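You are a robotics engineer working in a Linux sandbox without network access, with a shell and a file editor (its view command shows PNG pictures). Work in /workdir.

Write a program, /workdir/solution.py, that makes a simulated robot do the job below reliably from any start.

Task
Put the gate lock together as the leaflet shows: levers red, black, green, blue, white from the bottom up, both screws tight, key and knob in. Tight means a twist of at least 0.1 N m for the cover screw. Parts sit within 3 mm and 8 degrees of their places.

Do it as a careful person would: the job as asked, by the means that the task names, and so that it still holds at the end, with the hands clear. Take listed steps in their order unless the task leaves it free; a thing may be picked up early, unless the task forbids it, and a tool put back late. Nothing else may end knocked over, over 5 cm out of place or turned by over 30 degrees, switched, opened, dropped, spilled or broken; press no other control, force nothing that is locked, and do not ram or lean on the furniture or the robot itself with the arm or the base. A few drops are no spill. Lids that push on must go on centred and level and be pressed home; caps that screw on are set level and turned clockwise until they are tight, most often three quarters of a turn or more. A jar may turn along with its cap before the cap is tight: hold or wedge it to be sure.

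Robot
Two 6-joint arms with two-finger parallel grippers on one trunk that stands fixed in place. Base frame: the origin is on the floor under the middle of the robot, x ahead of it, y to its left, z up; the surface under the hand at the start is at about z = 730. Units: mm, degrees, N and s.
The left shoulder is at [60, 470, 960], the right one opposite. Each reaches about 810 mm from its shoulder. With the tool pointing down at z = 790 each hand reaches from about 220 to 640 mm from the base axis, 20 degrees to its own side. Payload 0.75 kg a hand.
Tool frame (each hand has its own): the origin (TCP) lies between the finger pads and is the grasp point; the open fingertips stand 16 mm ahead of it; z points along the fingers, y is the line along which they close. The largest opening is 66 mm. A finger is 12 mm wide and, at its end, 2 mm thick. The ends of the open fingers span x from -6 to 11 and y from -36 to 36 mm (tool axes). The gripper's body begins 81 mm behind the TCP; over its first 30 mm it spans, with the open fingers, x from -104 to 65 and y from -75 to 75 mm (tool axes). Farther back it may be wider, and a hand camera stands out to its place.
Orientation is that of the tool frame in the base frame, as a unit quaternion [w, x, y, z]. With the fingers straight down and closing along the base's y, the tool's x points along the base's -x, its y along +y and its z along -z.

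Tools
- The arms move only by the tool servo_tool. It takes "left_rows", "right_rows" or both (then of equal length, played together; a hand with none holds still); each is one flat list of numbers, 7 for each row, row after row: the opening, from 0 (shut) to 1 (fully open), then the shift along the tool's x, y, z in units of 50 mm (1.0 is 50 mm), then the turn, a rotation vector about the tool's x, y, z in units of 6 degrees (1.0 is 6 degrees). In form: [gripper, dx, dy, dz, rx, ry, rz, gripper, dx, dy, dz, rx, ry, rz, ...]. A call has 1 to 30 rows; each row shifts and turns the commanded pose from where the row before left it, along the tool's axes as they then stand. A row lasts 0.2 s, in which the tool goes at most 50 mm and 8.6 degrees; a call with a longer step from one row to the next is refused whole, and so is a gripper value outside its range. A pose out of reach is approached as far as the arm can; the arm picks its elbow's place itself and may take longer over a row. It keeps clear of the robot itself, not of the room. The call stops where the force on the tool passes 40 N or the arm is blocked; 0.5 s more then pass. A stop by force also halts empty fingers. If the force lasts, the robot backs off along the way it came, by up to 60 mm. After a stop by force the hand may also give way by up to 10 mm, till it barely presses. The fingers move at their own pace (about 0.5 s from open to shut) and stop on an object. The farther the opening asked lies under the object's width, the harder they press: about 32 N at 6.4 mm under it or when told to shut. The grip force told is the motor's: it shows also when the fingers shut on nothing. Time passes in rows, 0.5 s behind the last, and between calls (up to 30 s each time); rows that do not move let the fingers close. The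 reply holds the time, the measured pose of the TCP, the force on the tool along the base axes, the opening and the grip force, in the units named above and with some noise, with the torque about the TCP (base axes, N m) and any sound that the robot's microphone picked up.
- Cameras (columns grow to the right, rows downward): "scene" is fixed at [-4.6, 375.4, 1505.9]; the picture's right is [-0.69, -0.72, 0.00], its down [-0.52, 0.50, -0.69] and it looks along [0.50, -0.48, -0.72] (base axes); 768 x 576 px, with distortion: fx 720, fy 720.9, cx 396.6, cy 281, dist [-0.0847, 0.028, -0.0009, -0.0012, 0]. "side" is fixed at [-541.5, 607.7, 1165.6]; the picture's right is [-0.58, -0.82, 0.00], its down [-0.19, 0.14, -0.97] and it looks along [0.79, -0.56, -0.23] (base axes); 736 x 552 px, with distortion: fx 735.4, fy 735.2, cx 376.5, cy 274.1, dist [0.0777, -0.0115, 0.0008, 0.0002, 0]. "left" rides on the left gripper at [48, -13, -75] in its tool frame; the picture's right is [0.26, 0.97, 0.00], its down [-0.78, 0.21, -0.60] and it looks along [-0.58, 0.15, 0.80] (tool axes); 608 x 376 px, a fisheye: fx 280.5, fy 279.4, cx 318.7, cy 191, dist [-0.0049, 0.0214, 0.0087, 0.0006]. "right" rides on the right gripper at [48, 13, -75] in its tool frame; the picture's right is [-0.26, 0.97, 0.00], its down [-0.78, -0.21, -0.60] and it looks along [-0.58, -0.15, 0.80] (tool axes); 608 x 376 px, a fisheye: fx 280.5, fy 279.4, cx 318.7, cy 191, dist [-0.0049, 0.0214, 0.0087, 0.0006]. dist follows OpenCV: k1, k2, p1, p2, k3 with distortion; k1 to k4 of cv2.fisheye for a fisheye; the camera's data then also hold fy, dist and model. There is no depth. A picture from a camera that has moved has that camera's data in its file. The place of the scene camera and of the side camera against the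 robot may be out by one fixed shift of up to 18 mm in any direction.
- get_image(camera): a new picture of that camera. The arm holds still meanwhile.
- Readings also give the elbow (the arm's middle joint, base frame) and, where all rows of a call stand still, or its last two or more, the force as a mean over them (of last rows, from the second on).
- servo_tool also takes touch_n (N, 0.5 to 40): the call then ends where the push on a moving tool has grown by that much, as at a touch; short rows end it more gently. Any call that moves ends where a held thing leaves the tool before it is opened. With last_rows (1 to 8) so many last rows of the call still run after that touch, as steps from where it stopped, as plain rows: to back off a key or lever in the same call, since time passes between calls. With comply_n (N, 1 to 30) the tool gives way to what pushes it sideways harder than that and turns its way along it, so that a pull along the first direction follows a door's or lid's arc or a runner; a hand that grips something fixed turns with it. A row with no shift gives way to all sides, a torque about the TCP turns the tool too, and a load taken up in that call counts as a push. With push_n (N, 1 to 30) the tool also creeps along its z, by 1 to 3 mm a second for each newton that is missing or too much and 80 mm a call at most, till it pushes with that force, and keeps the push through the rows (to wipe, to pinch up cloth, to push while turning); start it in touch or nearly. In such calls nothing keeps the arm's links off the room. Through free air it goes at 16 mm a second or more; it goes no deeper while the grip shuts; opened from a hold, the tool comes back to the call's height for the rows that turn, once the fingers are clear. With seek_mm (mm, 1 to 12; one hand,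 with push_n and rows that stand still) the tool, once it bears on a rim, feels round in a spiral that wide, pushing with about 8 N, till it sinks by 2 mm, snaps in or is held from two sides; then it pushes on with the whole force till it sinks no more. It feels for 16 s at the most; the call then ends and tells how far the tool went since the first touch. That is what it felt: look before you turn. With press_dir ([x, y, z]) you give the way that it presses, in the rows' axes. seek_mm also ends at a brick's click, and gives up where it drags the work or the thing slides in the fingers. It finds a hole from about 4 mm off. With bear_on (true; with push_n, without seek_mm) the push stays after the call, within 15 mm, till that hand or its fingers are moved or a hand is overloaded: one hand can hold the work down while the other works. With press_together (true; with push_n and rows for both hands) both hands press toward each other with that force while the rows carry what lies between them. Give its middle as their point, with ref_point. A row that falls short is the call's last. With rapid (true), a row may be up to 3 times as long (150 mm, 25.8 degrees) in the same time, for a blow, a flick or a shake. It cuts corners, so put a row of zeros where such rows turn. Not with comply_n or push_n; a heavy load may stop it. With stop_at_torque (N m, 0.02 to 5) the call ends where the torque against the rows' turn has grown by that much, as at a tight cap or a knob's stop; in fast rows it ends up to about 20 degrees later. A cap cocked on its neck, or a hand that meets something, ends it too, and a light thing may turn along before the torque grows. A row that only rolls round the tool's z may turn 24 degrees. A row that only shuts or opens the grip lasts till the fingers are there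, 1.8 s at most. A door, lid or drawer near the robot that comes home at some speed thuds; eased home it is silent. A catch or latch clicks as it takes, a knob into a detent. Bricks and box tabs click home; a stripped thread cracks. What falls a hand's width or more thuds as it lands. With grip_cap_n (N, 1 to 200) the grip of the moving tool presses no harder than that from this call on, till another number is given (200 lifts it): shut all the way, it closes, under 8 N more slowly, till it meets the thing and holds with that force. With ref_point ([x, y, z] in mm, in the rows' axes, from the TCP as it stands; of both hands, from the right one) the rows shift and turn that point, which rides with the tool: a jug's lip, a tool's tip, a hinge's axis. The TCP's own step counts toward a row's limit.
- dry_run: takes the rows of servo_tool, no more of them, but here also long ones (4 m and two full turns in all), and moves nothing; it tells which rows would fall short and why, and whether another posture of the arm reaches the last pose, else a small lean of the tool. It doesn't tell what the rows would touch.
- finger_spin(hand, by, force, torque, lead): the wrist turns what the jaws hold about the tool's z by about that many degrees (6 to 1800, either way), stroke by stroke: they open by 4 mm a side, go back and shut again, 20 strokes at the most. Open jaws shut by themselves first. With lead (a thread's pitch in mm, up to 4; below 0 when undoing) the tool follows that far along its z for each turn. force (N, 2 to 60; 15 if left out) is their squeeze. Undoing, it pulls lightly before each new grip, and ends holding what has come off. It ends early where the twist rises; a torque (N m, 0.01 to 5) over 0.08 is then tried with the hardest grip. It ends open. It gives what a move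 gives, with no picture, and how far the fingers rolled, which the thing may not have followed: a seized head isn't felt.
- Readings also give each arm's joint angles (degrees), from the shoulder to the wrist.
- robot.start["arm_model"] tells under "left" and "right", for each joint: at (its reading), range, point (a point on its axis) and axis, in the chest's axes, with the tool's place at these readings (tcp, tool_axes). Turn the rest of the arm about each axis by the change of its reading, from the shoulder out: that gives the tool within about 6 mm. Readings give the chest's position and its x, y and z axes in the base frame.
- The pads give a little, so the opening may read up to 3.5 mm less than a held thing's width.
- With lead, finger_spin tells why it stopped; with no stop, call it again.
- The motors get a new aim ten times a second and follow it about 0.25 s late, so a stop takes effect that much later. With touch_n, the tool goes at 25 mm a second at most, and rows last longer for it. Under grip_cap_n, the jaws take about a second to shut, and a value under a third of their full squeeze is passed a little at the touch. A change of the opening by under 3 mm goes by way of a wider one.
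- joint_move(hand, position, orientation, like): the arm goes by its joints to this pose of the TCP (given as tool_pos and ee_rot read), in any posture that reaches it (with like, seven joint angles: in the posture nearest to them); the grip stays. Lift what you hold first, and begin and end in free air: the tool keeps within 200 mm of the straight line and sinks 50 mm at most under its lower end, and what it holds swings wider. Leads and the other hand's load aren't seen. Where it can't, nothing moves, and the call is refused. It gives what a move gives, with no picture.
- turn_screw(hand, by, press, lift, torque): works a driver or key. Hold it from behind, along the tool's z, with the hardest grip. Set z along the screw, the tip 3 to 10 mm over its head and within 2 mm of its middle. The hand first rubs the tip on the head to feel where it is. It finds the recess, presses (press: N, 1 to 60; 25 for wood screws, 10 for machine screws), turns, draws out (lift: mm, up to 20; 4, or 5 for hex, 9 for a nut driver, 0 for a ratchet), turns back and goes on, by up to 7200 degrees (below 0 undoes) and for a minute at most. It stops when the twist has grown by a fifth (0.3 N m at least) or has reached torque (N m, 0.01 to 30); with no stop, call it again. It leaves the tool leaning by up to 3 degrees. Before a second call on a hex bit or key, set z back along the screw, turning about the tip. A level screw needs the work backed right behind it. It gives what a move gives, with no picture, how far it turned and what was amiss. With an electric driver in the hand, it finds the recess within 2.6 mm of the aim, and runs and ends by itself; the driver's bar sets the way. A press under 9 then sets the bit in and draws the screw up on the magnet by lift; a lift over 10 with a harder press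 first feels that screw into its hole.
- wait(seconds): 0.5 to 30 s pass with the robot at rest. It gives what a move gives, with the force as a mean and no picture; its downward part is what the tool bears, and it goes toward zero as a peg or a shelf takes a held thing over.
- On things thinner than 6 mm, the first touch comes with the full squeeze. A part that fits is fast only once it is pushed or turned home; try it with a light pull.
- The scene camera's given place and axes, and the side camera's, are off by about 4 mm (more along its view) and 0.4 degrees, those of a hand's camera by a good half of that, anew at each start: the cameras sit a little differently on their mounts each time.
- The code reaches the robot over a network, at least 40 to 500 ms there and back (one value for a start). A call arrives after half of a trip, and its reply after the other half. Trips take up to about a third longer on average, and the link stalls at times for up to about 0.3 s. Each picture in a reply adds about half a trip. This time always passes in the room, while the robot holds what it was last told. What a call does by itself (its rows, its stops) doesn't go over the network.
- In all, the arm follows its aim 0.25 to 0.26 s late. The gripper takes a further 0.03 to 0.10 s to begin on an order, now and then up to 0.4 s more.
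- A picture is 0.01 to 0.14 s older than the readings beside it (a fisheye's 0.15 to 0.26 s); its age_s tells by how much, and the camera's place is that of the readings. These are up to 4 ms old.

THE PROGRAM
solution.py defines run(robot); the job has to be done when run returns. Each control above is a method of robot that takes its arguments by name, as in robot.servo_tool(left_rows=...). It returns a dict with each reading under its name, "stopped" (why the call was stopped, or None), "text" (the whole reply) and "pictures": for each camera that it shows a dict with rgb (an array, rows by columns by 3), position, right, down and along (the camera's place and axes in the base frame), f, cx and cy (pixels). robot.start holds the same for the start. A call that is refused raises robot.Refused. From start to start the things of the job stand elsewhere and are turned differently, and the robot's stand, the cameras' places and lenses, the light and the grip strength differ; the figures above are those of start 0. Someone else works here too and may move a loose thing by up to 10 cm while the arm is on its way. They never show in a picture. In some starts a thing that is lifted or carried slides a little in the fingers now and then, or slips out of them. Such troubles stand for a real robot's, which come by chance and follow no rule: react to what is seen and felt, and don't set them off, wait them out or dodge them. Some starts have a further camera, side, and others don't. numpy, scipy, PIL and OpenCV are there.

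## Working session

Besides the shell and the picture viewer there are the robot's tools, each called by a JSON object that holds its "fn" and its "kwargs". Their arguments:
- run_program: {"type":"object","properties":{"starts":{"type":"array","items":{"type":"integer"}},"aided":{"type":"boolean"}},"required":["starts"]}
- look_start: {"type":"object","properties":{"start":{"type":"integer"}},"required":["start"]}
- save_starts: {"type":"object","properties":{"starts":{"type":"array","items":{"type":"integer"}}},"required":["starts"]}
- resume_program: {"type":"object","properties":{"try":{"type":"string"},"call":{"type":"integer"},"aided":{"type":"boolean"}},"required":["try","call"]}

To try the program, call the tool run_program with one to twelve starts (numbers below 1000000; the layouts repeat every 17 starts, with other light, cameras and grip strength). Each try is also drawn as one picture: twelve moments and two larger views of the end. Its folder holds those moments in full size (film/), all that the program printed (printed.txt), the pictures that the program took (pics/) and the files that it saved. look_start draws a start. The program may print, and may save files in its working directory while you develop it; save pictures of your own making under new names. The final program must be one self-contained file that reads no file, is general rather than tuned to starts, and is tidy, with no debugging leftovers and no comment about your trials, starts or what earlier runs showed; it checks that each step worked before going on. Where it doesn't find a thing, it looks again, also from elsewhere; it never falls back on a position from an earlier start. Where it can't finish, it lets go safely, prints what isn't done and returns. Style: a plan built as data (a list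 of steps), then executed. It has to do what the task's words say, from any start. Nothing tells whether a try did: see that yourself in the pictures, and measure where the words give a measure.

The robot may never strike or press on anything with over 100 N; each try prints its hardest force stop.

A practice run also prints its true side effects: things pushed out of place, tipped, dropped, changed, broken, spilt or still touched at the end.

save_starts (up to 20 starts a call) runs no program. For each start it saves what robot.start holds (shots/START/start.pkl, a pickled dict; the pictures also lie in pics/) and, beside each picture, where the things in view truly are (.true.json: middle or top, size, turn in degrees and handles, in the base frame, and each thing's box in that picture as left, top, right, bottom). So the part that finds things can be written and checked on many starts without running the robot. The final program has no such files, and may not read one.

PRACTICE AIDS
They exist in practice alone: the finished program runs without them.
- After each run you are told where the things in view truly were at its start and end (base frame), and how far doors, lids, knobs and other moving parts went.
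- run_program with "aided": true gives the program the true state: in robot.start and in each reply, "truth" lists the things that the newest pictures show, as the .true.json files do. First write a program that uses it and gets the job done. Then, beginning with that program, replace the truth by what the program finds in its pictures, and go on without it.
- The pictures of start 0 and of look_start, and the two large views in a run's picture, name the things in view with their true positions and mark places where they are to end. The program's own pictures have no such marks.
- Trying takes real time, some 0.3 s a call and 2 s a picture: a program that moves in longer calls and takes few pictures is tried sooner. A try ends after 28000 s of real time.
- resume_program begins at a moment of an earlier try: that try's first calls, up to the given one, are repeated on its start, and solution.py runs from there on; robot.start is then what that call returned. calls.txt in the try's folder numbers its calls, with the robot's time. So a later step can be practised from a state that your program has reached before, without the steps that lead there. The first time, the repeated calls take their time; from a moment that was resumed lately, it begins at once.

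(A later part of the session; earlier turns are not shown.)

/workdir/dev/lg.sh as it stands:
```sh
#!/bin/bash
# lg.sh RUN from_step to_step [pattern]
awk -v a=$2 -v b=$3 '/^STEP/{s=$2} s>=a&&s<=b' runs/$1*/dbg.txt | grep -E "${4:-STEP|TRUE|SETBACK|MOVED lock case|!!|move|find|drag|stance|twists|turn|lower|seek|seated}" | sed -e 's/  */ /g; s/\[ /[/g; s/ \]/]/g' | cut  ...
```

```bash
cd /workdir; dev/lg.sh 061_start90 11 11 "STEP|SETB|MOVED|!!|move|find|grip|lower|TRUE" | head -60; echo; dev/lg.sh 061_start92 11 11 "STEP|SETB|MOVED|!!|move|find|grip|lower|TRUE|aim|COVER" | head -90
```

```text
STEP 11 put the cover in call 352 t 471.3 wall 1063
 move right lean 0 w 32 cost 1.6 True [501.59 -396.15 744.5] [396.87 -129.43 759.31]
 lower [0.67 1.01 0.86] [2.3 0.1 -0.1]
 grip right 0 -> 31.5 33.4
 move right lean 4 w 32 cost 0.8 True [501.42 -396.22 786.89] [396.87 -129.43 759.31]
 !! servo_tool 366 stopped in row 1 (right hand): the held thing left the tool; the commanded pose is now the measured one ["right joints allow a turn about the tool's z 
 SETBACK 366 stopped in row 1 (right hand): the held thing left the tool; the commanded pose is now the measured one
 find cover False False
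 find cover True [405.36 -101.38 740.43 -8.33 -3.15 178.07]
 move None
 SETBACK 393 the hands can't get at the cover
 find cover False False
 find cover False False
 find cover False False
 find cover True [394.93 -129.63 763.51 -1.98 -1.21 -88.11]
 move right lean 0 w 32 cost 1.7 True [394.93 -129.63 763.51] [396.32 -129.27 758.99]
 lower [0.7 -0.59 -1.] [0.6 0. 1.1]
 grip right 0 -> 31.5 32.6
 move right lean 3 w 32 cost 0.8 True [392.17 -128.73 803.26] [396.32 -129.27 758.99]
 lower [1.22 -0.43 0.6] [-1. -0.9 -2.3]
 lower [1.22 -0.43 0.6] [-1. -0.9 -2.3]
 grip right 37 -> 37.2 0.0
 TRUE 11 cover [-1. 0.1 0.6 -1.]

STEP 11 put the cover in call 312 t 421.0 wall 948
 move right lean 14 w 32 cost 2.1 True [570. -392.81 745.18] [396.92 -100.27 758.93]
 #172 c314 COVER 0.65/765 [1.12 -0.32 0.38 0.38 -0.48 0.17]
 #173 c314 COVER 0.65/766 [1.13 -0.32 0.39 0.38 -0.48 0.17]
 lower [0.08 0.15 0.81] [-2.8 -0.7 -0.1]
 grip right 0 -> 31.3 30.2
 #174 c321 COVER 0.56/489 [-1.71 -0.29 0.44 1.98 -5.02 2.15]
 #175 c321 COVER 0.59/518 [-1.75 -0.35 0.57 2.04 -5.08 2.33]
 move right lean 9 w 32 cost 1.6 True [571.15 -393.07 788.6] [396.92 -100.27 758.93]
 !! servo_tool 322 stopped in row 27 (right hand): the held thing left the tool; the commanded pose is now the measured one ["right joints allow a turn about the tool's z
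 SETBACK 322 stopped in row 27 (right hand): the held thing left the tool; the commanded pose is now the measured one
 find cover True [420.79 -237.08 747.56 -3.39 26.1 -162.4]
 move right lean 7 w 32 cost 2.2 True [420.79 -237.08 747.56] [396.92 -100.27 758.93]
 #176 c331 COVER 0.65/772 [-0.46 0.38 1.7 0.11 -0.43 0.24]
 #177 c331 COVER 0.65/773 [-0.46 0.38 1.71 0.11 -0.44 0.24]
 lower [0.27 -0.53 0.43] [0.3 -0.3 0.8]
 grip right 0 -> 31.4 30.1
 #178 c338 COVER 0.50/440 [-1.01 -0.2 -0.59 0.64 -0.51 0.04]
 #179 c338 COVER 0.52/441 [-0.03 0.19 -2.72 -0.76 0.75 1.69]
 move right lean 7 w 32 cost 1.4 True [421.39 -239.12 794.46] [396.92 -100.27 758.93]
 #180 c340 COVER 0.63/548 [-0.86 -0.28 -0.65 1.49 -1.1 1.06]
 #181 c340 COVER 0.64/560 [-0.77 -0.27 -0.85 1.72 -0.94 1.3]
 #184 c343 COVER 0.63/561 [-0.73 -0.21 -0.97 1.6 -2.93 2.11]
 #185 c343 COVER 0.68/584 [-0.21 0.14 -2.25 -0.09 -2.58 2.55]
 lower [-0.56 0.5 5.01] [-8.7 -8.2 5.4]
 lower [-0.53 0.71 5.01] [-0.9 -1.4 12.4]
 lower [-0.62 0.89 5.22] [-1.5 -3. 5.7]
 lower [-0.54 0.49 5.22] [-0.9 -0.7 8.8]
 #188 c360 COVER 0.69/649 [0.87 0.22 2.34 0.29 0.4 1.56]
 #189 c360 COVER 0.69/652 [0.82 0.19 2.51 0.33 0.35 1.56]
 lower [-0.16 1.14 7.28] [-2.5 -1.3 1.7]
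 lower [0.18 0.14 2.8] [-3. -2.2 12.4]
 lower [0.35 0.55 2.99] [-0.4 -0.3 7.]
 lower [0.27 0.64 2.89] [-2.2 -3.1 3.7]
 lower [0.38 0.13 2.96] [-7. -4.9 -0.2]
 #192 c375 COVER 0.62/575 [0.67 -0. 2.64 0.89 1.92 1.38]
 #193 c375 COVER 0.69/630 [0.7 0.16 2.81 -0.17 2.21 2.41]
 lower [-0.08 0.78 2.67] [-1.4 -0.5 9.5]
 lower [-0.18 0.14 2.78] [-3.4 -2.8 1.]
 lower [-0.1 0.56 2.69] [-2. -1.1 9.5]
 lower [-0.11 0.44 2.68] [-4.4 -4.5 5.2]
 #196 c392 COVER 0.62/573 [0.91 0.02 2.75 0.87 3.54 1.71]
 #197 c392 COVER 0.68/626 [0.65 -0.05 3.56 1.13 3.73 2.71]
 lower [0. -0.11 3.17] [-0.3 0.3 7.2]
 lower [-0.2 0.68 3.28] [1.1 1.3 9.]
 lower [-0.2 0.78 3.38] [-0.4 -1.1 7.1]
 lower [-0.1 0.7 3.37] [-1.2 -0.7 5.7]
 SETBACK 407 the cover won't go in
 move right lean 8 w 32 cost 1.7 True [399.66 -99.63 827.56] [397.15 -100.54 758.96]
 #200 c410 COVER 0.69/648 [-0.2 -0.08 0.99 1.2 1.46 0.26]
 #201 c410 COVER 0.69/648 [-0.23 -0.1 1.08 1.23 1.46 0.33]
 #204 c413 COVER 0.63/590 [-0.16 -0.09 0.92 1.24 1.54 0.29]
 #205 c413 COVER 0.70/624 [0.14 0.13 0.25 -0.26 1.85 0.93]
 lower [-0.51 0.79 3.09] [-3.8 -2.4 4.2]
 lower [-0.32 0.91 2.9] [-2.6 -4.3 11.9]
 lower [-0.38 0.93 3.01] [-3.1 -2.7 5.4]
 lower [-0.31 0.81 2.89] [-0.4 0. 4.5]
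 #208 c427 COVER 0.65/604 [-0.06 -0.1 0.97 0.9 3.52 0.94]
 #209 c427 COVER 0.69/611 [0.34 0.19 0.05 -1.16 3.88 1.7]
 lower [-0.3 0.84 2.46] [-1.1 0.8 5.7]
 lower [-0.31 0.79 2.48] [-3.1 -2.6 3.7]
 lower [-0.29 0.99 2.48] [1.3 1.8 6.6]
 lower [-0.2 0.87 2.5] [-1.2 -0.8 6.9]
 #212 c441 COVER 0.65/588 [0.27 0.07 0.78 0.62 5.48 1.22]
 #213 c441 COVER 0.69/627 [0.44 0.12 0.36 0.19 5.69 1.67]
 lower [0.04 0.98 2.77] [0.3 0. 9.8]
 lower [0.04 1.07 2.84] [-2. -0.5 5.6]
 lower [0.14 1.17 2.96] [-3.5 -4. 6.4]
 lower [0.03 0.96 2.82] [-0.6 -0.4 -2.3]
 #216 c455 COVER 0.69/739 [-0.14 -0.18 0.54 1.19 1.78 -0.07]
 #217 c455 COVER 0.70/703 [0.13 -0.02 -0.07 0.07 2.05 0.38]
 lower [-0.48 0.67 2.71] [0.2 -0.2 9.6]
 lower [-0.09 0.76 2.78] [-5.2 -5.3 2.3]
 lower [-0.19 0.57 2.89] [-3. -1.9 0.6]
 lower [-0.15 0.86 3.] [1.1 1.1 3.8]
 SETBACK 467 the cover won't go in
 TRUE 11 cover [0.1 1. 18.6 0.]
 #220 c470 COVER 0.58/648 [-0.49 -0.11 2.27 1.64 3.77 -0.42]
 #221 c470 COVER 0.60/662 [-0.59 -0.19 2.68 1.47 3.7 -0.43]
 lower [0.24 0.47 1.06] [-1. -2.2 13.5]
 grip right 42 -> 42.6 0.0
```

```bash
cd /workdir; dev/lg.sh 061_start91 2 2 "." | head -60; echo; dev/lg.sh 061_start87 9 9 "STEP|SETB|MOVED|!!|move|find|grip|lower|TRUE|aim|grope|lineup|turn" | head -70
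```

```text
STEP 2 put the ring in call 56 t 108.2 wall 375
 move left lean 42 w 18 cost 9.5 True [678.36 114.79 730.] [396.79 -75.83 738.77]
 #25 c59 RING 0.70/164 [-0.77 0.91 0.85 -0. -0.02 0.03]
 #26 c59 RING 0.70/164 [-0.82 0.9 0.89 -0. -0.01 0.06]
 approach 20 [0.84 -1.58 5.41] [-0.14 -0.81 -0.11]
 #27 c61 RING 0.70/169 [-0.73 -0.36 0.07 0. 0.03 0.01]
 #28 c61 RING 0.70/170 [-0.84 -0.38 0.13 0. 0.03 0.21]
 approach 5 [0.24 0.67 -1.75] [-0. 0.26 0.23]
 lower [0.45 0.35 -0.62] [-4.9 2.5 1.5]
 reach [0.45 0.36 -0.63]
 grip left 0 -> 17.6 27.4
 #29 c67 RING 0.84/150 [-0.27 -0.01 -0.26 -0.26 1.39 0.29]
 #30 c67 RING 0.85/155 [-0.13 -0.06 -0.54 -0.32 1.58 0.37]
 move left lean 43 w 18 cost 2.1 True [676.24 118.87 771.53] [396.79 -75.83 738.77]
 #31 c69 RING 0.82/148 [-0.28 -0.03 -0.31 -0.2 -0.12 0.15]
 #32 c69 RING 0.82/151 [-0.04 -0.09 -0.78 -0.29 0.17 0.2]
 #33 c69 CASE 0.74/1638 [-0.22 0.21 -0.03 -0.01 0.17 0.18]
 #34 c69 CASE 0.74/1641 [-0.23 0.21 -0.02 -0.01 0.17 0.18]
 aim [0.3 -1.69 46.83 -1.74 1.99 89.93]
 approach 15 [0.62 2.17 -1.24] [-0.07 0.25 -0.03]
 #35 c71 RING 0.78/140 [-0.33 -0.02 -0.25 -0.2 -0.06 0.2]
 #36 c71 RING 0.78/144 [-0.08 -0.07 -0.71 -0.25 0.08 0.25]
 #37 c71 CASE 0.73/1338 [-0.26 -0.04 -0.02 0.02 0.08 -0.05]
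 #38 c71 CASE 0.73/1340 [-0.27 -0.03 -0.02 0.03 0.08 -0.05]
 aim [-1.87 0.28 34.55 -1.69 3.02 90.01]
 approach 5 [1.03 -0.75 0.57] [0.01 0.09 -0.31]
 approach 5 [-1.11 1.24 -1.64] [-0.12 0.12 0.08]
 lineup [-0.27 0.73 0.74] [-0.4 1.6 1.3] [-69. 61. 55. 47. 52. -89.]
 lower [0.47 -0.58 7.33] [-5.8 8.2 6.3]
 grope 1.2 False 7.3 [0.88 -1.67 7.44] [0.9 -1.7 -0.9]
 lower [0.88 -1.67 7.44] [-0.8 -1.7 -0.6]
 grope 2.0 False 7.4 [0.87 -1.36 7.45] [2. -5.9 -0.6]
 lower [1.03 -1.46 7.33] [-1.3 -0.6 5.3]
 grope 2.8 False 7.3 [1.12 -1.36 7.53] [2.7 -5.3 -1.4]
 lower [1.03 -1.75 7.74] [-2.6 6. 4.6]
 approach 15 [1.06 -0.13 1.47] [0.09 -0.19 -0.22]
 #39 c89 RING 0.80/144 [-0.27 -0.03 -0.32 -0.16 -0.24 0.17]
 #40 c89 RING 0.80/149 [0.02 -0.1 -0.9 -0.22 0.04 0.19]
 #41 c89 CASE 0.72/1383 [1.42 1.05 0.05 -0.04 0.08 0.24]
 #42 c89 CASE 0.72/1383 [1.42 1.05 0.05 -0.04 0.09 0.25]
 aim [-1.31 -0.63 37.19 -1.54 2.09 89.88]
 approach 5 [0.67 0.03 -0.02] [-0.26 0.12 0.06]
 lineup [-0.27 0.88 -0.39] [0.2 -1.5 0.1] [-69. 61. 54. 46. 53. -88.]
 lower [0.59 -0.28 7.34] [-4.5 7.4 6.3]
 grope 1.2 False 7.3 [0.61 -1. 7.23] [-1. -0.6 -0.6]
 lower [0.74 -1. 7.22] [-3.3 1.7 12.6]
 grope 2.0 False 7.2 [0.61 -1.03 7.32] [0.8 -2.5 -0.7]
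 lower [0.75 -1.13 7.3] [-4.4 7.3 9.6]
 grope 2.8 False 7.3 [0.6 -0.62 7.42] [3.3 -6.3 -1.6]
 lower [0.86 -0.71 7.32] [-1.8 4.1 5.6]
 approach 15 [-0.69 -0.18 0.05] [0.25 -0.05 0.19]
 #43 c104 RING 0.79/142 [-0.33 -0. -0.22 -0.06 -0.1 0.06]
 #44 c104 RING 0.79/142 [-0.22 -0.02 -0.43 -0.07 -0.06 0.04]
 #45 c104 CASE 0.74/1355 [0.83 0.53 0.09 0.03 0.08 0.15]
 #46 c104 CASE 0.74/1359 [0.84 0.53 0.09 0.03 0.09 0.16]
 aim [-0.41 -1.75 35.93 -1.91 2.58 89.58]
 approach 5 [0.19 1.13 -0.17] [-0.28 -0.01 -0.17]
 approach 5 [-0.66 0.21 -1.51] [-0.18 0.26 0.04]
 lineup [0.39 -0.22 -0.42] [0.2 0.8 0.4] [-69. 62. 53. 47. 53. -89.]
 lower [0.79 0.2 7.05] [-4.1 7.2 6.8]

STEP 9 put the follower in call 286 t 364.0 wall 839
 move left lean 14 w 20 cost 1.5 False [580.06 160.24 730.34] [320. -47.1 730.]
 turn 155
 lower [-0.25 0.19 0.1] [-5.1 2.5 2.3]
 grip left 0 -> 18.6 33.0
 turn 153
 move left lean 14 w 20 cost 0.6 False [580.5 159.78 775.52] [320. -47.1 730.]
 lower [-0.39 -0.04 -1.11] [-1.9 3.1 -0.2]
 grip left 30.4 -> 30.7 0.0
 move right lean 0 w 20 cost 1.8 True [319.62 -47.03 730.] [484.07 -226.94 733.3]
 turn 91
 lower [0.04 0.48 -0.36] [-1. -1.7 0.4]
 grip right 0 -> 19.1 32.6
 turn 90
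 move right lean 0 w 20 cost 0.9 True [318.27 -43.67 773.73] [484.07 -226.94 733.3]
 aim [0.85 1.12 29.32 3.17 0.4 -0.69]
 aim [1.01 0.71 17.16 2.86 -0.11 -0.24]
 lineup [2.93 1.32 6.86] [-5.9 -2.4 12.5] [31. 41. 84. -4. 54. 72.]
 lower [2.71 1.2 9.37] [1. -0.3 9.8]
 grope 1.2 False 9.4 [2.18 0.82 9.69] [3. 1.2 1.2]
 lower [2.09 0.79 9.36] [-2.2 -1.6 9.4]
 grope 2.0 False 9.4 [2.47 0.82 9.69] [2.9 1.2 1.7]
 lower [2.49 0.68 9.27] [0.2 -0.1 11.]
 grope 2.8 False 9.3 [3.27 0.92 9.97] [2.8 0.6 1.7]
 lower [3.29 0.91 9.56] [0.3 0. 8.9]
 aim [-2.67 -0.44 16.73 1.15 3.29 -0.59]
 lineup [3.59 1.7 7.44] [-5.7 -4.8 12.8] [33. 41. 84. -9. 53. 76.]
 lower [3.49 1.61 10.07] [-0.9 -1.1 12.4]
 grope 1.2 False 10.1 [0.76 -0.02 10.47] [3.4 2.3 0.2]
 lower [1.05 0.06 10.26] [-2.3 -0.6 6.2]
 grope 2.0 False 10.3 [1.09 0.63 10.53] [4. 2.9 0.3]
 lower [0.58 0.6 10.45] [-3.7 -1.5 6.7]
 grope 2.8 False 10.4 [1.5 1.37 10.37] [3.6 2.1 -0.1]
 lower [1.57 1.31 10.19] [-4.5 -3.1 9.1]
 aim [-1.9 -0.1 16.8 1. 1.33 -0.13]
 lineup [2.25 2.86 8.03] [-3.9 -2.3 13.4] [34. 40. 85. -12. 52. 78.]
 lower [2. 2.75 10.57] [-2.3 -0.5 11.4]
 grope 1.2 False 10.6 [2. 1.84 10.86] [2.9 2.6 1.7]
 lower [2.1 1.65 10.65] [-1.3 0.2 10.1]
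 grope 2.0 False 10.7 [1.9 1.24 11.04] [3.5 2.6 0.1]
 lower [1.8 1.06 10.84] [0.2 -0.5 7.3]
 grope 2.8 False 10.8 [2.46 0.36 11.07] [4.4 2.6 0.4]
 lower [2.49 0.23 10.64] [-2.4 -1.9 13.8]
 aim [1.33 -0.31 15.32 1.28 1.07 -0.63]
 lineup [3.93 2.39 8.21] [-6.1 -3. 15.] [35. 40. 86. -14. 51. 79.]
 lower [3.43 2.2 10.78] [1.5 0.2 12.4]
 grope 1.2 False 10.8 [1. 1.14 11.3] [3.3 3.1 1.2]
 lower [1.19 1.08 11.1] [-3.4 -1.7 8.5]
 grope 2.0 False 11.1 [1.71 1.27 11.4] [1.8 0.9 0.8]
 lower [1.61 1.17 11.2] [-1.2 -2.6 6.7]
 grope 2.8 False 11.2 [1.92 1.37 11.39] [3.2 1.1 -0.6]
 lower [2.02 1.33 11.09] [-2.4 -2. 10.1]
 SETBACK 381 the follower won't go in
 move right lean 10 w 20 cost 1.0 True [484.74 -223.41 794.67] [484.37 -226.35 734.08]
 aim [0.35 -2.29 28.47 -4.6 1.71 0.12]
 aim [-1.22 1.08 18.22 -2.53 1.1 -0.57]
 lineup [4.29 1.29 8.07] [-3.2 -2.4 18.9] [35. 40. 87. -15. 50. 80.]
 lower [3.79 1.28 10.74] [2.7 0.7 13.]
 grope 1.2 False 10.7 [2.8 1.43 11.2] [3.7 2.1 1.]
 lower [2.85 1.25 10.88] [0.4 -0.7 11.9]
 grope 2.0 False 10.9 [2.81 1.55 11.19] [3.1 2.2 1.]
 lower [2.95 1.35 10.88] [-0.3 -1.4 10.8]
 grope 2.8 False 10.9 [3.1 1.53 11.3] [2.9 2.8 0.4]
 lower [3.22 1.26 11.] [-0.2 -0.6 11.6]
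 aim [-0.19 -1.02 14.62 -3.47 2.03 -0.29]
 lineup [1.61 -0.92 2.29] [-0.5 0.4 7.6] [35. 40. 87. -16. 50. 81.]
 lower [1.96 -0.65 4.79] [-3.4 -1.6 9.8]
 grope 1.2 False 4.8 [1.97 -0.43 5.] [0.3 -0.4 0.9]
 lower [2.17 -0.48 4.77] [-3.2 -2.4 12.1]
 grope 2.0 False 4.8 [0.35 0.11 4.] [-1.1 -1.7 0.7]
```

```bash
cd /workdir; for s in 85 87 88 89 90 91 92 93; do echo "== $s"; dev/lg.sh 061_start$s 8 8 "SETB|adjusted|seated|TRUE"; done; dev/lg.sh 061_start85 17 18 "STEP|SETB|miss|SHANK|DOME|more|roll|tip |COVER" | head -120
```

```text
== 85
 adjusted [0.62 0.38 -0.14]
 seated latch True [0.87 0.19 -0.06 0. 0.01 -0.19]
 TRUE 8 latch [1.5 -0.8 0. 0.]
== 87
 adjusted [0.25 -0.16 -0.23]
 seated latch True [0.94 -0.19 0.04 0.01 -0.04 0.47]
 TRUE 8 latch [1.3 -0.7 0. 0.]
== 88
 adjusted [-0.22 -0.24 -1.39]
 seated latch True [1.07 -0.05 0.04 0.01 -0.03 0.51]
 TRUE 8 latch [1.5 -0.6 0. 1.]
== 89
 adjusted [-0.36 0.21 3.28]
 seated latch True [-0.19 0.85 -0.04 0.02 0.01 -0.74]
 TRUE 8 latch [-0.2 0.9 0. 0.]
== 90
 adjusted [0.3 -0.46 0.13]
 seated latch True [1.05 -0.31 0. 0. -0.02 0.66]
 TRUE 8 latch [0.9 -0.8 0. 0.]
== 91
 adjusted [0.72 0.85 0.39]
 seated latch True [1.01 0.64 -0.07 -0.06 -0.09 -0.61]
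 TRUE 8 latch [1.4 0.6 0. -1.]
== 92
 adjusted [-0.26 0.45 0.43]
 seated latch True [-0.32 0.35 0.04 0.01 -0.06 -0.27]
 TRUE 8 latch [0.4 -0.3 0. -1.]
== 93
 adjusted [-0.38 0.46 -0.56]
 seated latch True [-0.53 0.71 -0.01 0.04 -0.02 -0.5]
 TRUE 8 latch [-0.7 0.8 0. 0.]
STEP 17 tighten the second screw call 675 t 895.3 wall 2122
 tip right [[16.2 -2.54 169.61]
 tip left [[-104.11 -2.09 -39.56]
 tip right [[0.76 1.79 172.28]
 #364 c707 COVER 0.74/310 [-0.08 0.01 -0.33 -0.07 0.07 -0.7]
 #365 c707 COVER 0.74/310 [-0.07 0.02 -0.32 -0.07 0.06 -0.73]
 #366 c710 SHANK 0.51/16 [0. -0.32 0.01 -0. 0. 0.]
 #367 c710 DOME 0.56/26 [0.3 0.13 -0.05 0.01 -0.01 0.]
 #368 c710 SHANK 0.73/94 [-0.03 3.02 0. 0. 0. 0.46]
 #369 c710 DOME 0.74/29 [0.59 0.18 1.09 0. -0. 0.]
 miss [-1.5 -3.98 16.84] [-0.25 -1.68 18.26]
 #370 c716 SHANK 0.55/18 [0.03 -0.18 0.02 0. 0. -0.]
 #371 c716 DOME 0.51/28 [0.22 -0.04 -0.04 0. -0.01 -0.]
 #372 c716 SHANK 0.70/86 [0.2 2.71 0.01 0. 0. 0.36]
 #373 c716 DOME 0.71/28 [0.45 0.32 1.21 0.01 -0. 0.]
 miss [2.54 0.05 3.91] [3.45 2.38 5.73]
 #374 c722 SHANK 0.58/19 [0.01 -0.19 0.02 0. 0. -0.]
 #375 c722 DOME 0.58/29 [0.13 0.1 -0.02 0.01 -0.01 0.]
 #376 c722 SHANK 0.70/87 [-0.06 2.83 0. 0. 0. 0.5]
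 #377 c722 DOME 0.76/29 [0.54 0.33 1.36 0.01 -0.01 0.]
 miss [2.13 -1.81 4.36] [3.17 0.52 6.04]
 #378 c728 SHANK 0.58/19 [-0.02 -0.23 -0. 0. 0. 0.]
 #379 c728 DOME 0.58/29 [-0.05 -0.17 -0. 0. -0. 0.]
 #380 c728 SHANK 0.71/88 [-0.03 2.63 0. 0. 0. 0.47]
 #381 c728 DOME 0.73/28 [0.58 0.34 1.41 0.01 -0.01 0.]
 miss [1.41 -0.19 3.64] [2.13 2.04 5.52]
 #382 c734 SHANK 0.55/18 [-0.02 -0.13 -0. 0. 0. -0.]
 #383 c734 DOME 0.61/32 [0.27 -0.07 -0.05 0. -0.01 0.]
 #384 c734 SHANK 0.72/89 [0.05 2.71 0.01 0. 0. 0.5]
 #385 c734 DOME 0.78/30 [0.63 0.22 1.25 0.01 -0. 0.]
 miss [1.61 -0.32 4.27] [2.39 1.85 5.98]
 #386 c740 SHANK 0.54/18 [0.01 -0.1 0.02 0. 0. -0.]
 #387 c740 DOME 0.54/28 [-0.17 -0.12 0.02 -0. 0. 0.]
 #388 c740 SHANK 0.69/85 [0.07 2.82 0.01 0. 0. 0.38]
 #389 c740 DOME 0.73/28 [0.8 0.1 1.2 0. -0.01 0.]
 miss [1.36 0.71 3.34] [1.94 2.87 5.1]
 SETBACK 746 the tip doesn't come over the second screw
 tip right [[-0.13 1.21 172.2]
 #394 c750 COVER 0.76/319 [0.42 -0.92 -0.1 -0.03 -0.05 0.33]
 #395 c750 COVER 0.76/319 [0.42 -0.94 -0.11 -0.02 -0.05 0.33]
 #396 c753 SHANK 0.46/15 [0. -0.12 0. 0. 0. -0.]
 #397 c753 DOME 0.55/25 [0.15 0.11 -0.01 0. -0.01 0.]
 #398 c753 SHANK 0.66/83 [0.1 -1.66 0.01 -0. 0. -0.32]
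 #399 c753 DOME 0.80/30 [0.23 0.36 0.9 0.01 -0. -0.]
 miss [2.39 1.41 17.69] [0.83 1.21 18.97]
 #400 c759 SHANK 0.49/16 [0.01 -0. 0. -0. 0. -0.]
 #401 c759 DOME 0.40/19 [0.42 0.18 -0.03 0. -0.01 -0.]
 #402 c759 SHANK 0.50/60 [-0.07 -2.46 -0. -0. -0. -0.39]
 #403 c759 DOME 0.68/26 [0.17 0.34 0.82 0.01 -0. -0.]
 miss [2.75 0.67 3.61] [0.5 0.09 4.74]
 #404 c765 SHANK 0.40/13 [0.04 0.01 0.02 0. 0. -0.]
 #405 c765 DOME 0.55/26 [-0.03 -0.02 0. 0. -0. -0.]
 #406 c765 SHANK 0.59/72 [-0.09 -2.47 -0. -0. -0. -0.38]
 #407 c765 DOME 0.69/26 [0.28 0.06 0.68 0. -0. -0.]
 miss [2.5 -0.37 3.19] [-0.34 -0.54 4.46]
 #408 c771 SHANK 0.43/14 [0.03 -0.02 0.02 -0. 0. -0.]
 #409 c771 DOME 0.54/25 [-0.14 -0.1 0.02 -0. -0. -0.]
 #410 c771 SHANK 0.60/74 [0.05 -2.64 0.01 -0. -0. -0.39]
 #411 c771 DOME 0.69/26 [0.13 0.23 0.56 0. -0. -0.]
 miss [2.49 -0.92 3.41] [-0.37 -0.94 4.71]
 #412 c777 SHANK 0.41/13 [0.03 0.03 0.02 0. 0. -0.]
 #413 c777 DOME 0.64/30 [-0.16 0.08 -0.02 0. -0. -0.]
 #414 c777 SHANK 0.58/72 [0.1 -2.72 0.01 -0. -0. -0.39]
 #415 c777 DOME 0.68/26 [0.18 0.19 0.57 -0. 0. -0.]
 miss [2.11 -0.24 4.07] [-0.88 -0.31 5.45]
 #416 c783 SHANK 0.37/12 [0.01 0.17 0.01 -0. 0. -0.]
 #417 c783 DOME 0.51/25 [0.12 0.22 -0.03 0. -0.01 -0.]
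 #418 c783 SHANK 0.64/78 [-0.11 -2.65 -0. -0. 0. -0.37]
 #419 c783 DOME 0.73/28 [0.23 0.21 0.78 0.01 -0.01 -0.]
 miss [1.54 -0.7 2.95] [-1.14 -1.17 4.16]
 SETBACK 789 the tip doesn't come over the second screw
 tip right [[-0.08 0.83 172.18]
 #424 c793 COVER 0.76/329 [0.07 -0.2 -0.18 -0.03 -0.06 -0.02]
 #425 c793 COVER 0.76/329 [0.06 -0.2 -0.16 -0.03 -0.05 -0.01]
 #426 c796 SHANK 0.44/14 [0.02 -0.15 0.01 -0. 0. 0.01]
 #427 c796 DOME 0.67/31 [0.11 0.1 -0.02 0. -0.01 -0.]
 #428 c796 SHANK 0.63/80 [0.11 -2.21 0.01 -0. 0. -0.46]
 #429 c796 DOME 0.76/29 [0.29 0.26 0.9 0. -0. -0.]
 miss [2.18 -2.02 13.03] [-0.13 -2.2 14.5]
 #430 c802 SHANK 0.51/16 [0.02 -0.17 0.02 0. 0. -0.]
 #431 c802 DOME 0.41/19 [0.11 -0.02 0.01 -0. -0.01 0.]
 #432 c802 SHANK 0.58/71 [-0.03 -2.88 -0. -0. -0. -0.41]
 #433 c802 DOME 0.70/27 [0.22 0.28 0.82 0.01 -0. -0.]
 miss [4.36 0.33 2.82] [1.29 0.17 4.34]
 #434 c808 SHANK 0.37/12 [0.02 0.02 0.01 0. 0. -0.]
 #435 c808 DOME 0.51/24 [-0.01 0.16 -0.03 0. -0. -0.]
 #436 c808 SHANK 0.55/69 [0.07 -2.65 0.01 -0. 0. -0.33]
 #437 c808 DOME 0.69/27 [0.27 0.21 0.8 0. 0. -0.]
 miss [2.16 -0.28 3.73] [-0.68 -0.5 5.28]
 #438 c814 SHANK 0.44/14 [0.03 -0.18 0.02 -0. 0. -0.]
 #439 c814 DOME 0.54/25 [-0.03 -0.07 0.01 -0. -0. -0.]
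 #440 c814 SHANK 0.52/64 [-0.11 -2.82 -0. -0. 0. -0.36]
 #441 c814 DOME 0.72/28 [0.18 0.38 0.79 0. -0. -0.]
 miss [3.02 -0.14 3.51] [0.05 -0.13 4.98]
 #442 c820 SHANK 0.44/14 [0.02 -0.06 0.01 -0. 0. -0.]
 #443 c820 DOME 0.30/14 [0.01 0.04 -0. 0. 0. -0.]
 miss None [-0.7 0.75 4.99]
 SETBACK 821 the tip doesn't come over the second screw
 SETBACK 834 the screwdriver isn't where it was
STEP 18 put the screwdriver back call 836 t 1081.8 wall 2407
```

```bash
cd /workdir; dev/lg.sh 061_start85 17 17 "STEP|SETB|miss|approach" | head -50; for s in 85 87 88 89 90 91 93; do echo "== $s";  dev/lg.sh 061_start$s 16 17 "STEP|SETB|miss|more|roll|tip |TRUE" | grep -v "stopped in row .* torque grew.*joints" | sed 's/stopped in row \([0-9]*\).*amount/STOP\1/; s/before.*//' | cut -c1-110 | head -$([ $s = 85 ] && echo 30 || echo 44); done
```

```text
STEP 17 tighten the second screw call 675 t 895.3 wall 2122
 miss [-1.5 -3.98 16.84] [-0.25 -1.68 18.26]
 approach 4 [1.14 1.27 0.77] [0.21 -0.22 -0.03]
 miss [2.54 0.05 3.91] [3.45 2.38 5.73]
 approach 4 [1.23 -0.76 0.42] [0.15 0.04 0.27]
 miss [2.13 -1.81 4.36] [3.17 0.52 6.04]
 approach 4 [0.06 0.68 0.08] [0.09 -0.01 -0.16]
 miss [1.41 -0.19 3.64] [2.13 2.04 5.52]
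 approach 4 [0.9 0.53 0.36] [0.09 0.02 -0.02]
 miss [1.61 -0.32 4.27] [2.39 1.85 5.98]
 approach 4 [0.37 1.65 -0.36] [0.13 -0.07 -0.01]
 miss [1.36 0.71 3.34] [1.94 2.87 5.1]
 approach 4 [0.4 0.69 0.21] [0.1 -0.15 0.15]
 SETBACK 746 the tip doesn't come over the second screw
 miss [2.39 1.41 17.69] [0.83 1.21 18.97]
 approach 4 [0.02 0.54 -0.4] [-0.03 0.04 -0.07]
 miss [2.75 0.67 3.61] [0.5 0.09 4.74]
 approach 4 [-0.3 0.13 0.22] [-0.12 -0.2 0.03]
 miss [2.5 -0.37 3.19] [-0.34 -0.54 4.46]
 approach 4 [0.35 -0.96 0.02] [-0.11 0.09 0.1]
 miss [2.49 -0.92 3.41] [-0.37 -0.94 4.71]
 approach 4 [0.19 -0.31 0.61] [0.03 0.19 0.02]
 miss [2.11 -0.24 4.07] [-0.88 -0.31 5.45]
 approach 4 [-0.45 -1.28 -0.34] [-0.25 -0.25 -0.16]
 miss [1.54 -0.7 2.95] [-1.14 -1.17 4.16]
 approach 4 [0.5 -0.33 0.66] [-0.1 -0.11 -0.03]
 SETBACK 789 the tip doesn't come over the second screw
 miss [2.18 -2.02 13.03] [-0.13 -2.2 14.5]
 approach 4 [1.49 0.42 -0.81] [0.01 0.2 -0.09]
 miss [4.36 0.33 2.82] [1.29 0.17 4.34]
 approach 4 [0.68 -0.03 0.5] [-0.13 0.13 0.02]
 miss [2.16 -0.28 3.73] [-0.68 -0.5 5.28]
 approach 4 [0.91 0.06 0.38] [-0.14 0.12 0.05]
 miss [3.02 -0.14 3.51] [0.05 -0.13 4.98]
 approach 4 [0.21 0.51 -0.21] [0.14 -0.05 -0.06]
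 miss None [-0.7 0.75 4.99]
 SETBACK 821 the tip doesn't come over the second screw
 SETBACK 834 the screwdriver isn't where it was
== 85
STEP 16 tighten the first screw call 560 t 717.0 wall 1786
 tip right [[167.53 0.7 -35.81]
 tip left [[-107.52 -0.29 -36.59]
 tip right [[-0.03 -0.07 171.15]
 miss [4.74 -0.81 18.78] [2.36 -1.33 19.57]
 miss [1.05 0.26 2.46] [-0.65 -0.33 3.83]
 roll 288.2 0.011 130 32.7 [-2.6 -2.1 11.4] 
 tip right [[1.17 -1. 170.17]
 miss [-1.72 0.69 17.59] [-0.76 1.93 19.38]
 miss [0.52 -1.05 2.86] [1.37 0.85 5.01]
 roll 168.1 0.002 130 32.7 [-0.8 -1.1 4.] 
 tip right [[4.11 -0.77 170.02]
 miss [-3.85 -1.24 11.93] [-2.61 0.43 14.]
 miss [0.69 -2.3 2.96] [2.12 0.42 3.29]
 miss [0.83 -2.58 1.43] [2.06 0.11 3.61]
 miss [-0.11 -1.01 3.33] [1.41 1.76 5.63]
 roll 167.8 STOP9 -0.016 37 32.7 [0. 1. 0.2] 
 more 41.7 0.04301937338012013 [-3.6 -5.2 -0.5]
 more 45.7 0.17232517619944202 [2.9 -1.6 10.2]
 more 48.7 0.44094165994482376 [2.3 -1.3 10.7]
 TRUE 16 first screw [array([66., -43., 25., 141.]), array([-69., 42., 25., -39.])]
STEP 17 tighten the second screw call 675 t 895.3 wall 2122
 tip right [[16.2 -2.54 169.61]
 tip left [[-104.11 -2.09 -39.56]
 tip right [[0.76 1.79 172.28]
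 miss [-1.5 -3.98 16.84] [-0.25 -1.68 18.26]
 miss [2.54 0.05 3.91] [3.45 2.38 5.73]
 miss [2.13 -1.81 4.36] [3.17 0.52 6.04]
 miss [1.41 -0.19 3.64] [2.13 2.04 5.52]
 miss [1.61 -0.32 4.27] [2.39 1.85 5.98]
== 87
STEP 16 tighten the first screw call 637 t 834.1 wall 2261
 tip right [[170.96 3.83 26.58]
 tip left [[116.51 -2.84 -35.54]
 tip right [[5.56 -2.04 171.36]
 miss [0.92 -1.15 19.57] [0.68 2.66 20.18]
 miss [0.98 -0.1 4.23] [0.54 2.29 4.74]
 roll 197.4 stopped in row 13 (right hand): the torque grew by the amoun -0.025 56 32.3 [0.7 -0.4 -1.3] 
 more 60.7 0.07543882721131116 [0.2 -1.8 11.9]
 more 65.6 0.06900336283720654 [-1.6 -2.2 5.7]
 more 68.4 0.42723030841828324 [-0.1 -1.9 9.3]
 TRUE 16 first screw [array([-68.5, 43.1, 25. , 120.]), array([65.5, -42.9, 25. , 6.])]
STEP 17 tighten the second screw call 696 t 924.0 wall 2450
 tip right [[5.36 -4.03 171.15]
 miss [-3.37 1.81 17.15] [-2.54 1.96 17.26]
 miss [-0.1 -0.33 3.73] [0.9 0.08 4.16]
 roll 156.9 STOP3 0.003 -16 32.3 [-0.1 0.4 -0.3] 
 more -11.0 0.05950182207476268 [-0.3 0.5 11.6]
 more -7.3 0.20692190372841973 [1.6 -0.5 4.8]
 more -3.2 0.3505891565507386 [1.2 0. 10.2]
== 88
STEP 16 tighten the first screw call 622 t 802.5 wall 1920
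 tip right [[171.64 1.02 26.39]
 tip left [[116.32 -0.79 -37.07]
 tip right [[2.13 -0.06 170.67]
 miss [4.73 -0.26 22.87] [4.6 -0.73 22.69]
 miss [-0.86 -2.04 3.99] [-0.48 -0.69 4.18]
 miss [-0.2 -0.52 4.27] [0.38 0.91 4.55]
 roll 178.3 STOP3 0.008 -39 32.8 [1.4 1.3 4.8] 
 more -34.5 0.007640928116930876 [-0.2 1. 10.7]
 more -29.6 0.040021797950527495 [1.7 1.6 5.1]
 more -26.7 0.3104859296542194 [1.5 0.2 8.9]
 TRUE 16 first screw [array([-68.5, 42.8, 25. , 132.]), array([65.6, -43.3, 25. , 22.])]
STEP 17 tighten the second screw call 686 t 890.2 wall 2089
 tip right [[3.82 1.42 170.5]
 miss [-1.46 -1.5 17.29] [-1.91 -1.38 16.88]
 miss [1.66 -0.64 3.79] [0.58 -0.36 3.32]
 miss [1.15 -0.08 4.06] [-0.1 0.04 3.65]
 roll 288.2 stopped in row 14 (right hand): the torque grew by the amoun 0.04 -23 32.4 [1. 0.4 1.3] 
 more -18.7 0.05077659077183755 [0.4 0.4 8.7]
 more -13.8 0.060075947912248046 [0.5 -1.1 8.]
 more -10.3 0.3206284384091676 [-0.7 0.2 10.7]
 TRUE 17 second screw [array([-68.5, 42.8, 25. , 111.]), array([65.6, -43.3, 25. , 22.])]
== 89
STEP 16 tighten the first screw call 547 t 928.6 wall 2090
 tip right [[169.12 2.26 -32.62]
 tip left [[-108.38 1.26 -34.16]
 tip right [[0.32 1.02 170.45]
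 miss [4.66 1.17 20.56] [2.92 0.93 20.64]
 miss [0.06 -0.45 3.82] [-1.31 -0.45 4.03]
 roll 289.6 -0.007 130 33.1 [-1.5 -1.8 10.2] 
 tip right [[3.03 0.03 170.17]
 miss [-4.63 -1.9 14.07] [-3.21 0.54 14.65]
 miss [0.75 0.13 5.07] [2. 2.67 4.35]
 roll 159.9 STOP3 -0.055 -19 33.1 [2.6 4.2 6.8] 
 more -14.7 0.04860735286227167 [1.6 2.3 8.4]
 more -10.9 0.15074154202869058 [-1.1 -1.5 3.3]
 more -6.7 0.353574569989567 [2.9 2.8 12.8]
 TRUE 16 first screw [array([-68.2, 43.6, 25. , 30.]), array([65.2, -43.3, 25. , -89.])]
STEP 17 tighten the second screw call 629 t 1097.0 wall 2376
 tip right [[12.24 0.25 169.45]
 tip left [[-106.52 -0.78 -38.25]
 tip right [[1.78 0.19 171.33]
 miss [0.1 -1.83 21.15] [2.61 0.9 22.07]
 miss [-1.99 -1.81 4.51] [1.24 1.44 4.42]
 miss [0.65 -0.03 3.38] [3.69 3.15 3.05]
 roll 149.1 STOP5 0.033 8 32.9 [0.5 -0.2 0.1] 
== 90
STEP 16 tighten the first screw call 665 t 987.1 wall 2121
 tip right [[174.73 -0.23 1.31]
 tip left [[-106.35 0.78 -32.99]
 tip right [[-0.4 2.95 170.71]
 miss [0.66 0.79 20.98] [1.44 0.61 20.49]
 miss [-2.34 -0.67 2.77] [-1.78 0. 2.8]
 miss [0.52 -1.47 3.96] [0.94 -0.81 3.99]
 miss None [-1.22 0.1 4.28]
 SETBACK 730 the tip doesn't come over the first screw
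 tip right [[0.38 1.26 170.76]
 miss [-3.19 1.1 16.8] [-1.98 1.66 18.88]
 miss [-0.27 0.92 4.2] [0.98 1.77 6.55]
 roll 161.9 STOP4 0.005 -16 33.2 [-3.1 -4. 0.1] 
 more -11.6 0.032441230122433704 [3.7 4.3 9.2]
 more -6.3 0.002522836986417338 [3.3 3.3 11.1]
 more -2.3 0.1289312583375168 [1.3 1. 6.4]
 more 2.6 0.2591069662124914 [4.1 4. 11.4]
 more 6.8 0.34619189093772457 [0.9 1.4 7.2]
 TRUE 16 first screw [array([-67.9, 42.6, 25. , -33.]), array([66.9, -42.6, 25. , 169.])]
STEP 17 tighten the second screw call 755 t 1127.0 wall 2368
 tip right [[8.68 -2.13 171.11]
 miss [-0.04 0. 17.89] [0.3 0.96 20.12]
 miss [-1.17 1.3 2.84] [-1.32 1.95 5.78]
 miss [0.15 1.78 3.75] [-0.26 2.25 6.59]
 miss [-1.27 1.43 5.73] [-1.04 2.68 6.44]
 miss [-0.8 1.47 2.08] [-0.76 2.28 4.62]
 miss [0.32 1.12 5.13] [0.32 1.34 7.41]
 roll 161.6 stopped in row 10 (right hand): the torque grew by the amoun -0.053 57 31.2 [-1. 1.9 -0.4] 
 more 60.7 0.06478495347104725 [0.5 -2. 13.1]
 more 64.7 0.211815782185995 [0.5 -1.9 8.4]
 more 68.7 0.3692979530518966 [0.3 -1.9 10.3]
 TRUE 17 second screw [array([-67.9, 42.6, 25. , -52.]), array([66.9, -42.6, 25. , 169.])]
== 91
STEP 16 tighten the first screw call 742 t 1019.9 wall 2135
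 tip right [[172.47 1.6 4.14]
 tip left [[-106.67 -0.11 -36.32]
 tip right [[-4.32 -3.97 171.01]
 miss [1.71 0.82 20.99] [3.81 0.97 20.81]
 miss [1.16 -0.57 3.33] [3.2 -0.02 3.19]
 miss [1.25 0.57 3.84] [3.39 0.92 3.67]
 miss [1.73 0.9 3.84] [3.54 1. 3.56]
 miss [0.01 -1.08 3.01] [2.66 0.31 3.25]
 roll 288.3 STOP5 -0.035 -127 33.2 [-0.1 0. 0.7] 
 more -123.0 0.07449878509183988 [2.7 1.8 10.]
 more -118.5 0.16286285638009115 [2.5 1.2 10.7]
 more -115.2 0.47641403242662816 [-0.1 -3.5 6.9]
 TRUE 16 first screw [array([65.8, -42.4, 25. , -47.]), array([-67.9, 43.1, 25. , -16.])]
STEP 17 tighten the second screw call 821 t 1136.6 wall 2331
 tip right [[-21.04 1.22 168.94]
 tip left [[-106.41 -2.88 -36.9]
 tip right [[-3.88 -1.83 171.75]
 miss [1.02 -1.03 20.63] [0.68 -1.37 20.86]
 miss [-0.11 -1.92 3.7] [-0.7 -2.2 3.86]
 miss [-0.77 -1.72 3.87] [-1.14 -1.84 4.02]
 miss [0.14 -0.81 3.63] [-0.09 -0.91 3.5]
 roll 158.3 STOP4 -0.03 -5 33.2 [1. 0.8 0.3] 
 more -0.8 0.016227631558132876 [0.5 0.3 10.9]
 more 2.8 0.2449895173294863 [0.7 -0.1 5.9]
 more 7.1 0.2915384737116798 [1.1 1.4 10.9]
 more 11.9 0.3251802281295759 [0.4 0. 6.9]
 TRUE 17 second screw [array([65.8, -42.4, 25. , -47.]), array([-67.9, 43.1, 25. , -36.])]
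== 93
STEP 16 tighten the first screw call 694 t 960.8 wall 2300
 tip right [[172.13 -0.5 -14.39]
 tip left [[-106.73 1.29 -35.77]
 tip right [[-3.16 -6.31 170.37]
 miss [0.5 -0.49 17.95] [0.39 -0.3 18.79]
 miss [-0.69 1.93 4.36] [-0.68 1.73 5.14]
 miss [0.83 -0.04 3.34] [1.08 0.32 4.13]
 roll 289.9 STOP7 -0.011 -90 33.1 [1.7 1.5 2.] 
 more -86.7 0.190168314881297 [0.4 0.4 5.3]
 more -82.1 0.24237184333807454 [-3.7 -3.6 4.6]
 more -77.8 0.36872931588247415 [-3.9 -2.7 8.3]
 TRUE 16 first screw [array([65.3, -43.1, 25. , 100.]), array([-68.3, 42.2, 25. , -160.])]
STEP 17 tighten the second screw call 762 t 1067.2 wall 2490
 tip right [[-16.3 -1.13 169.07]
```

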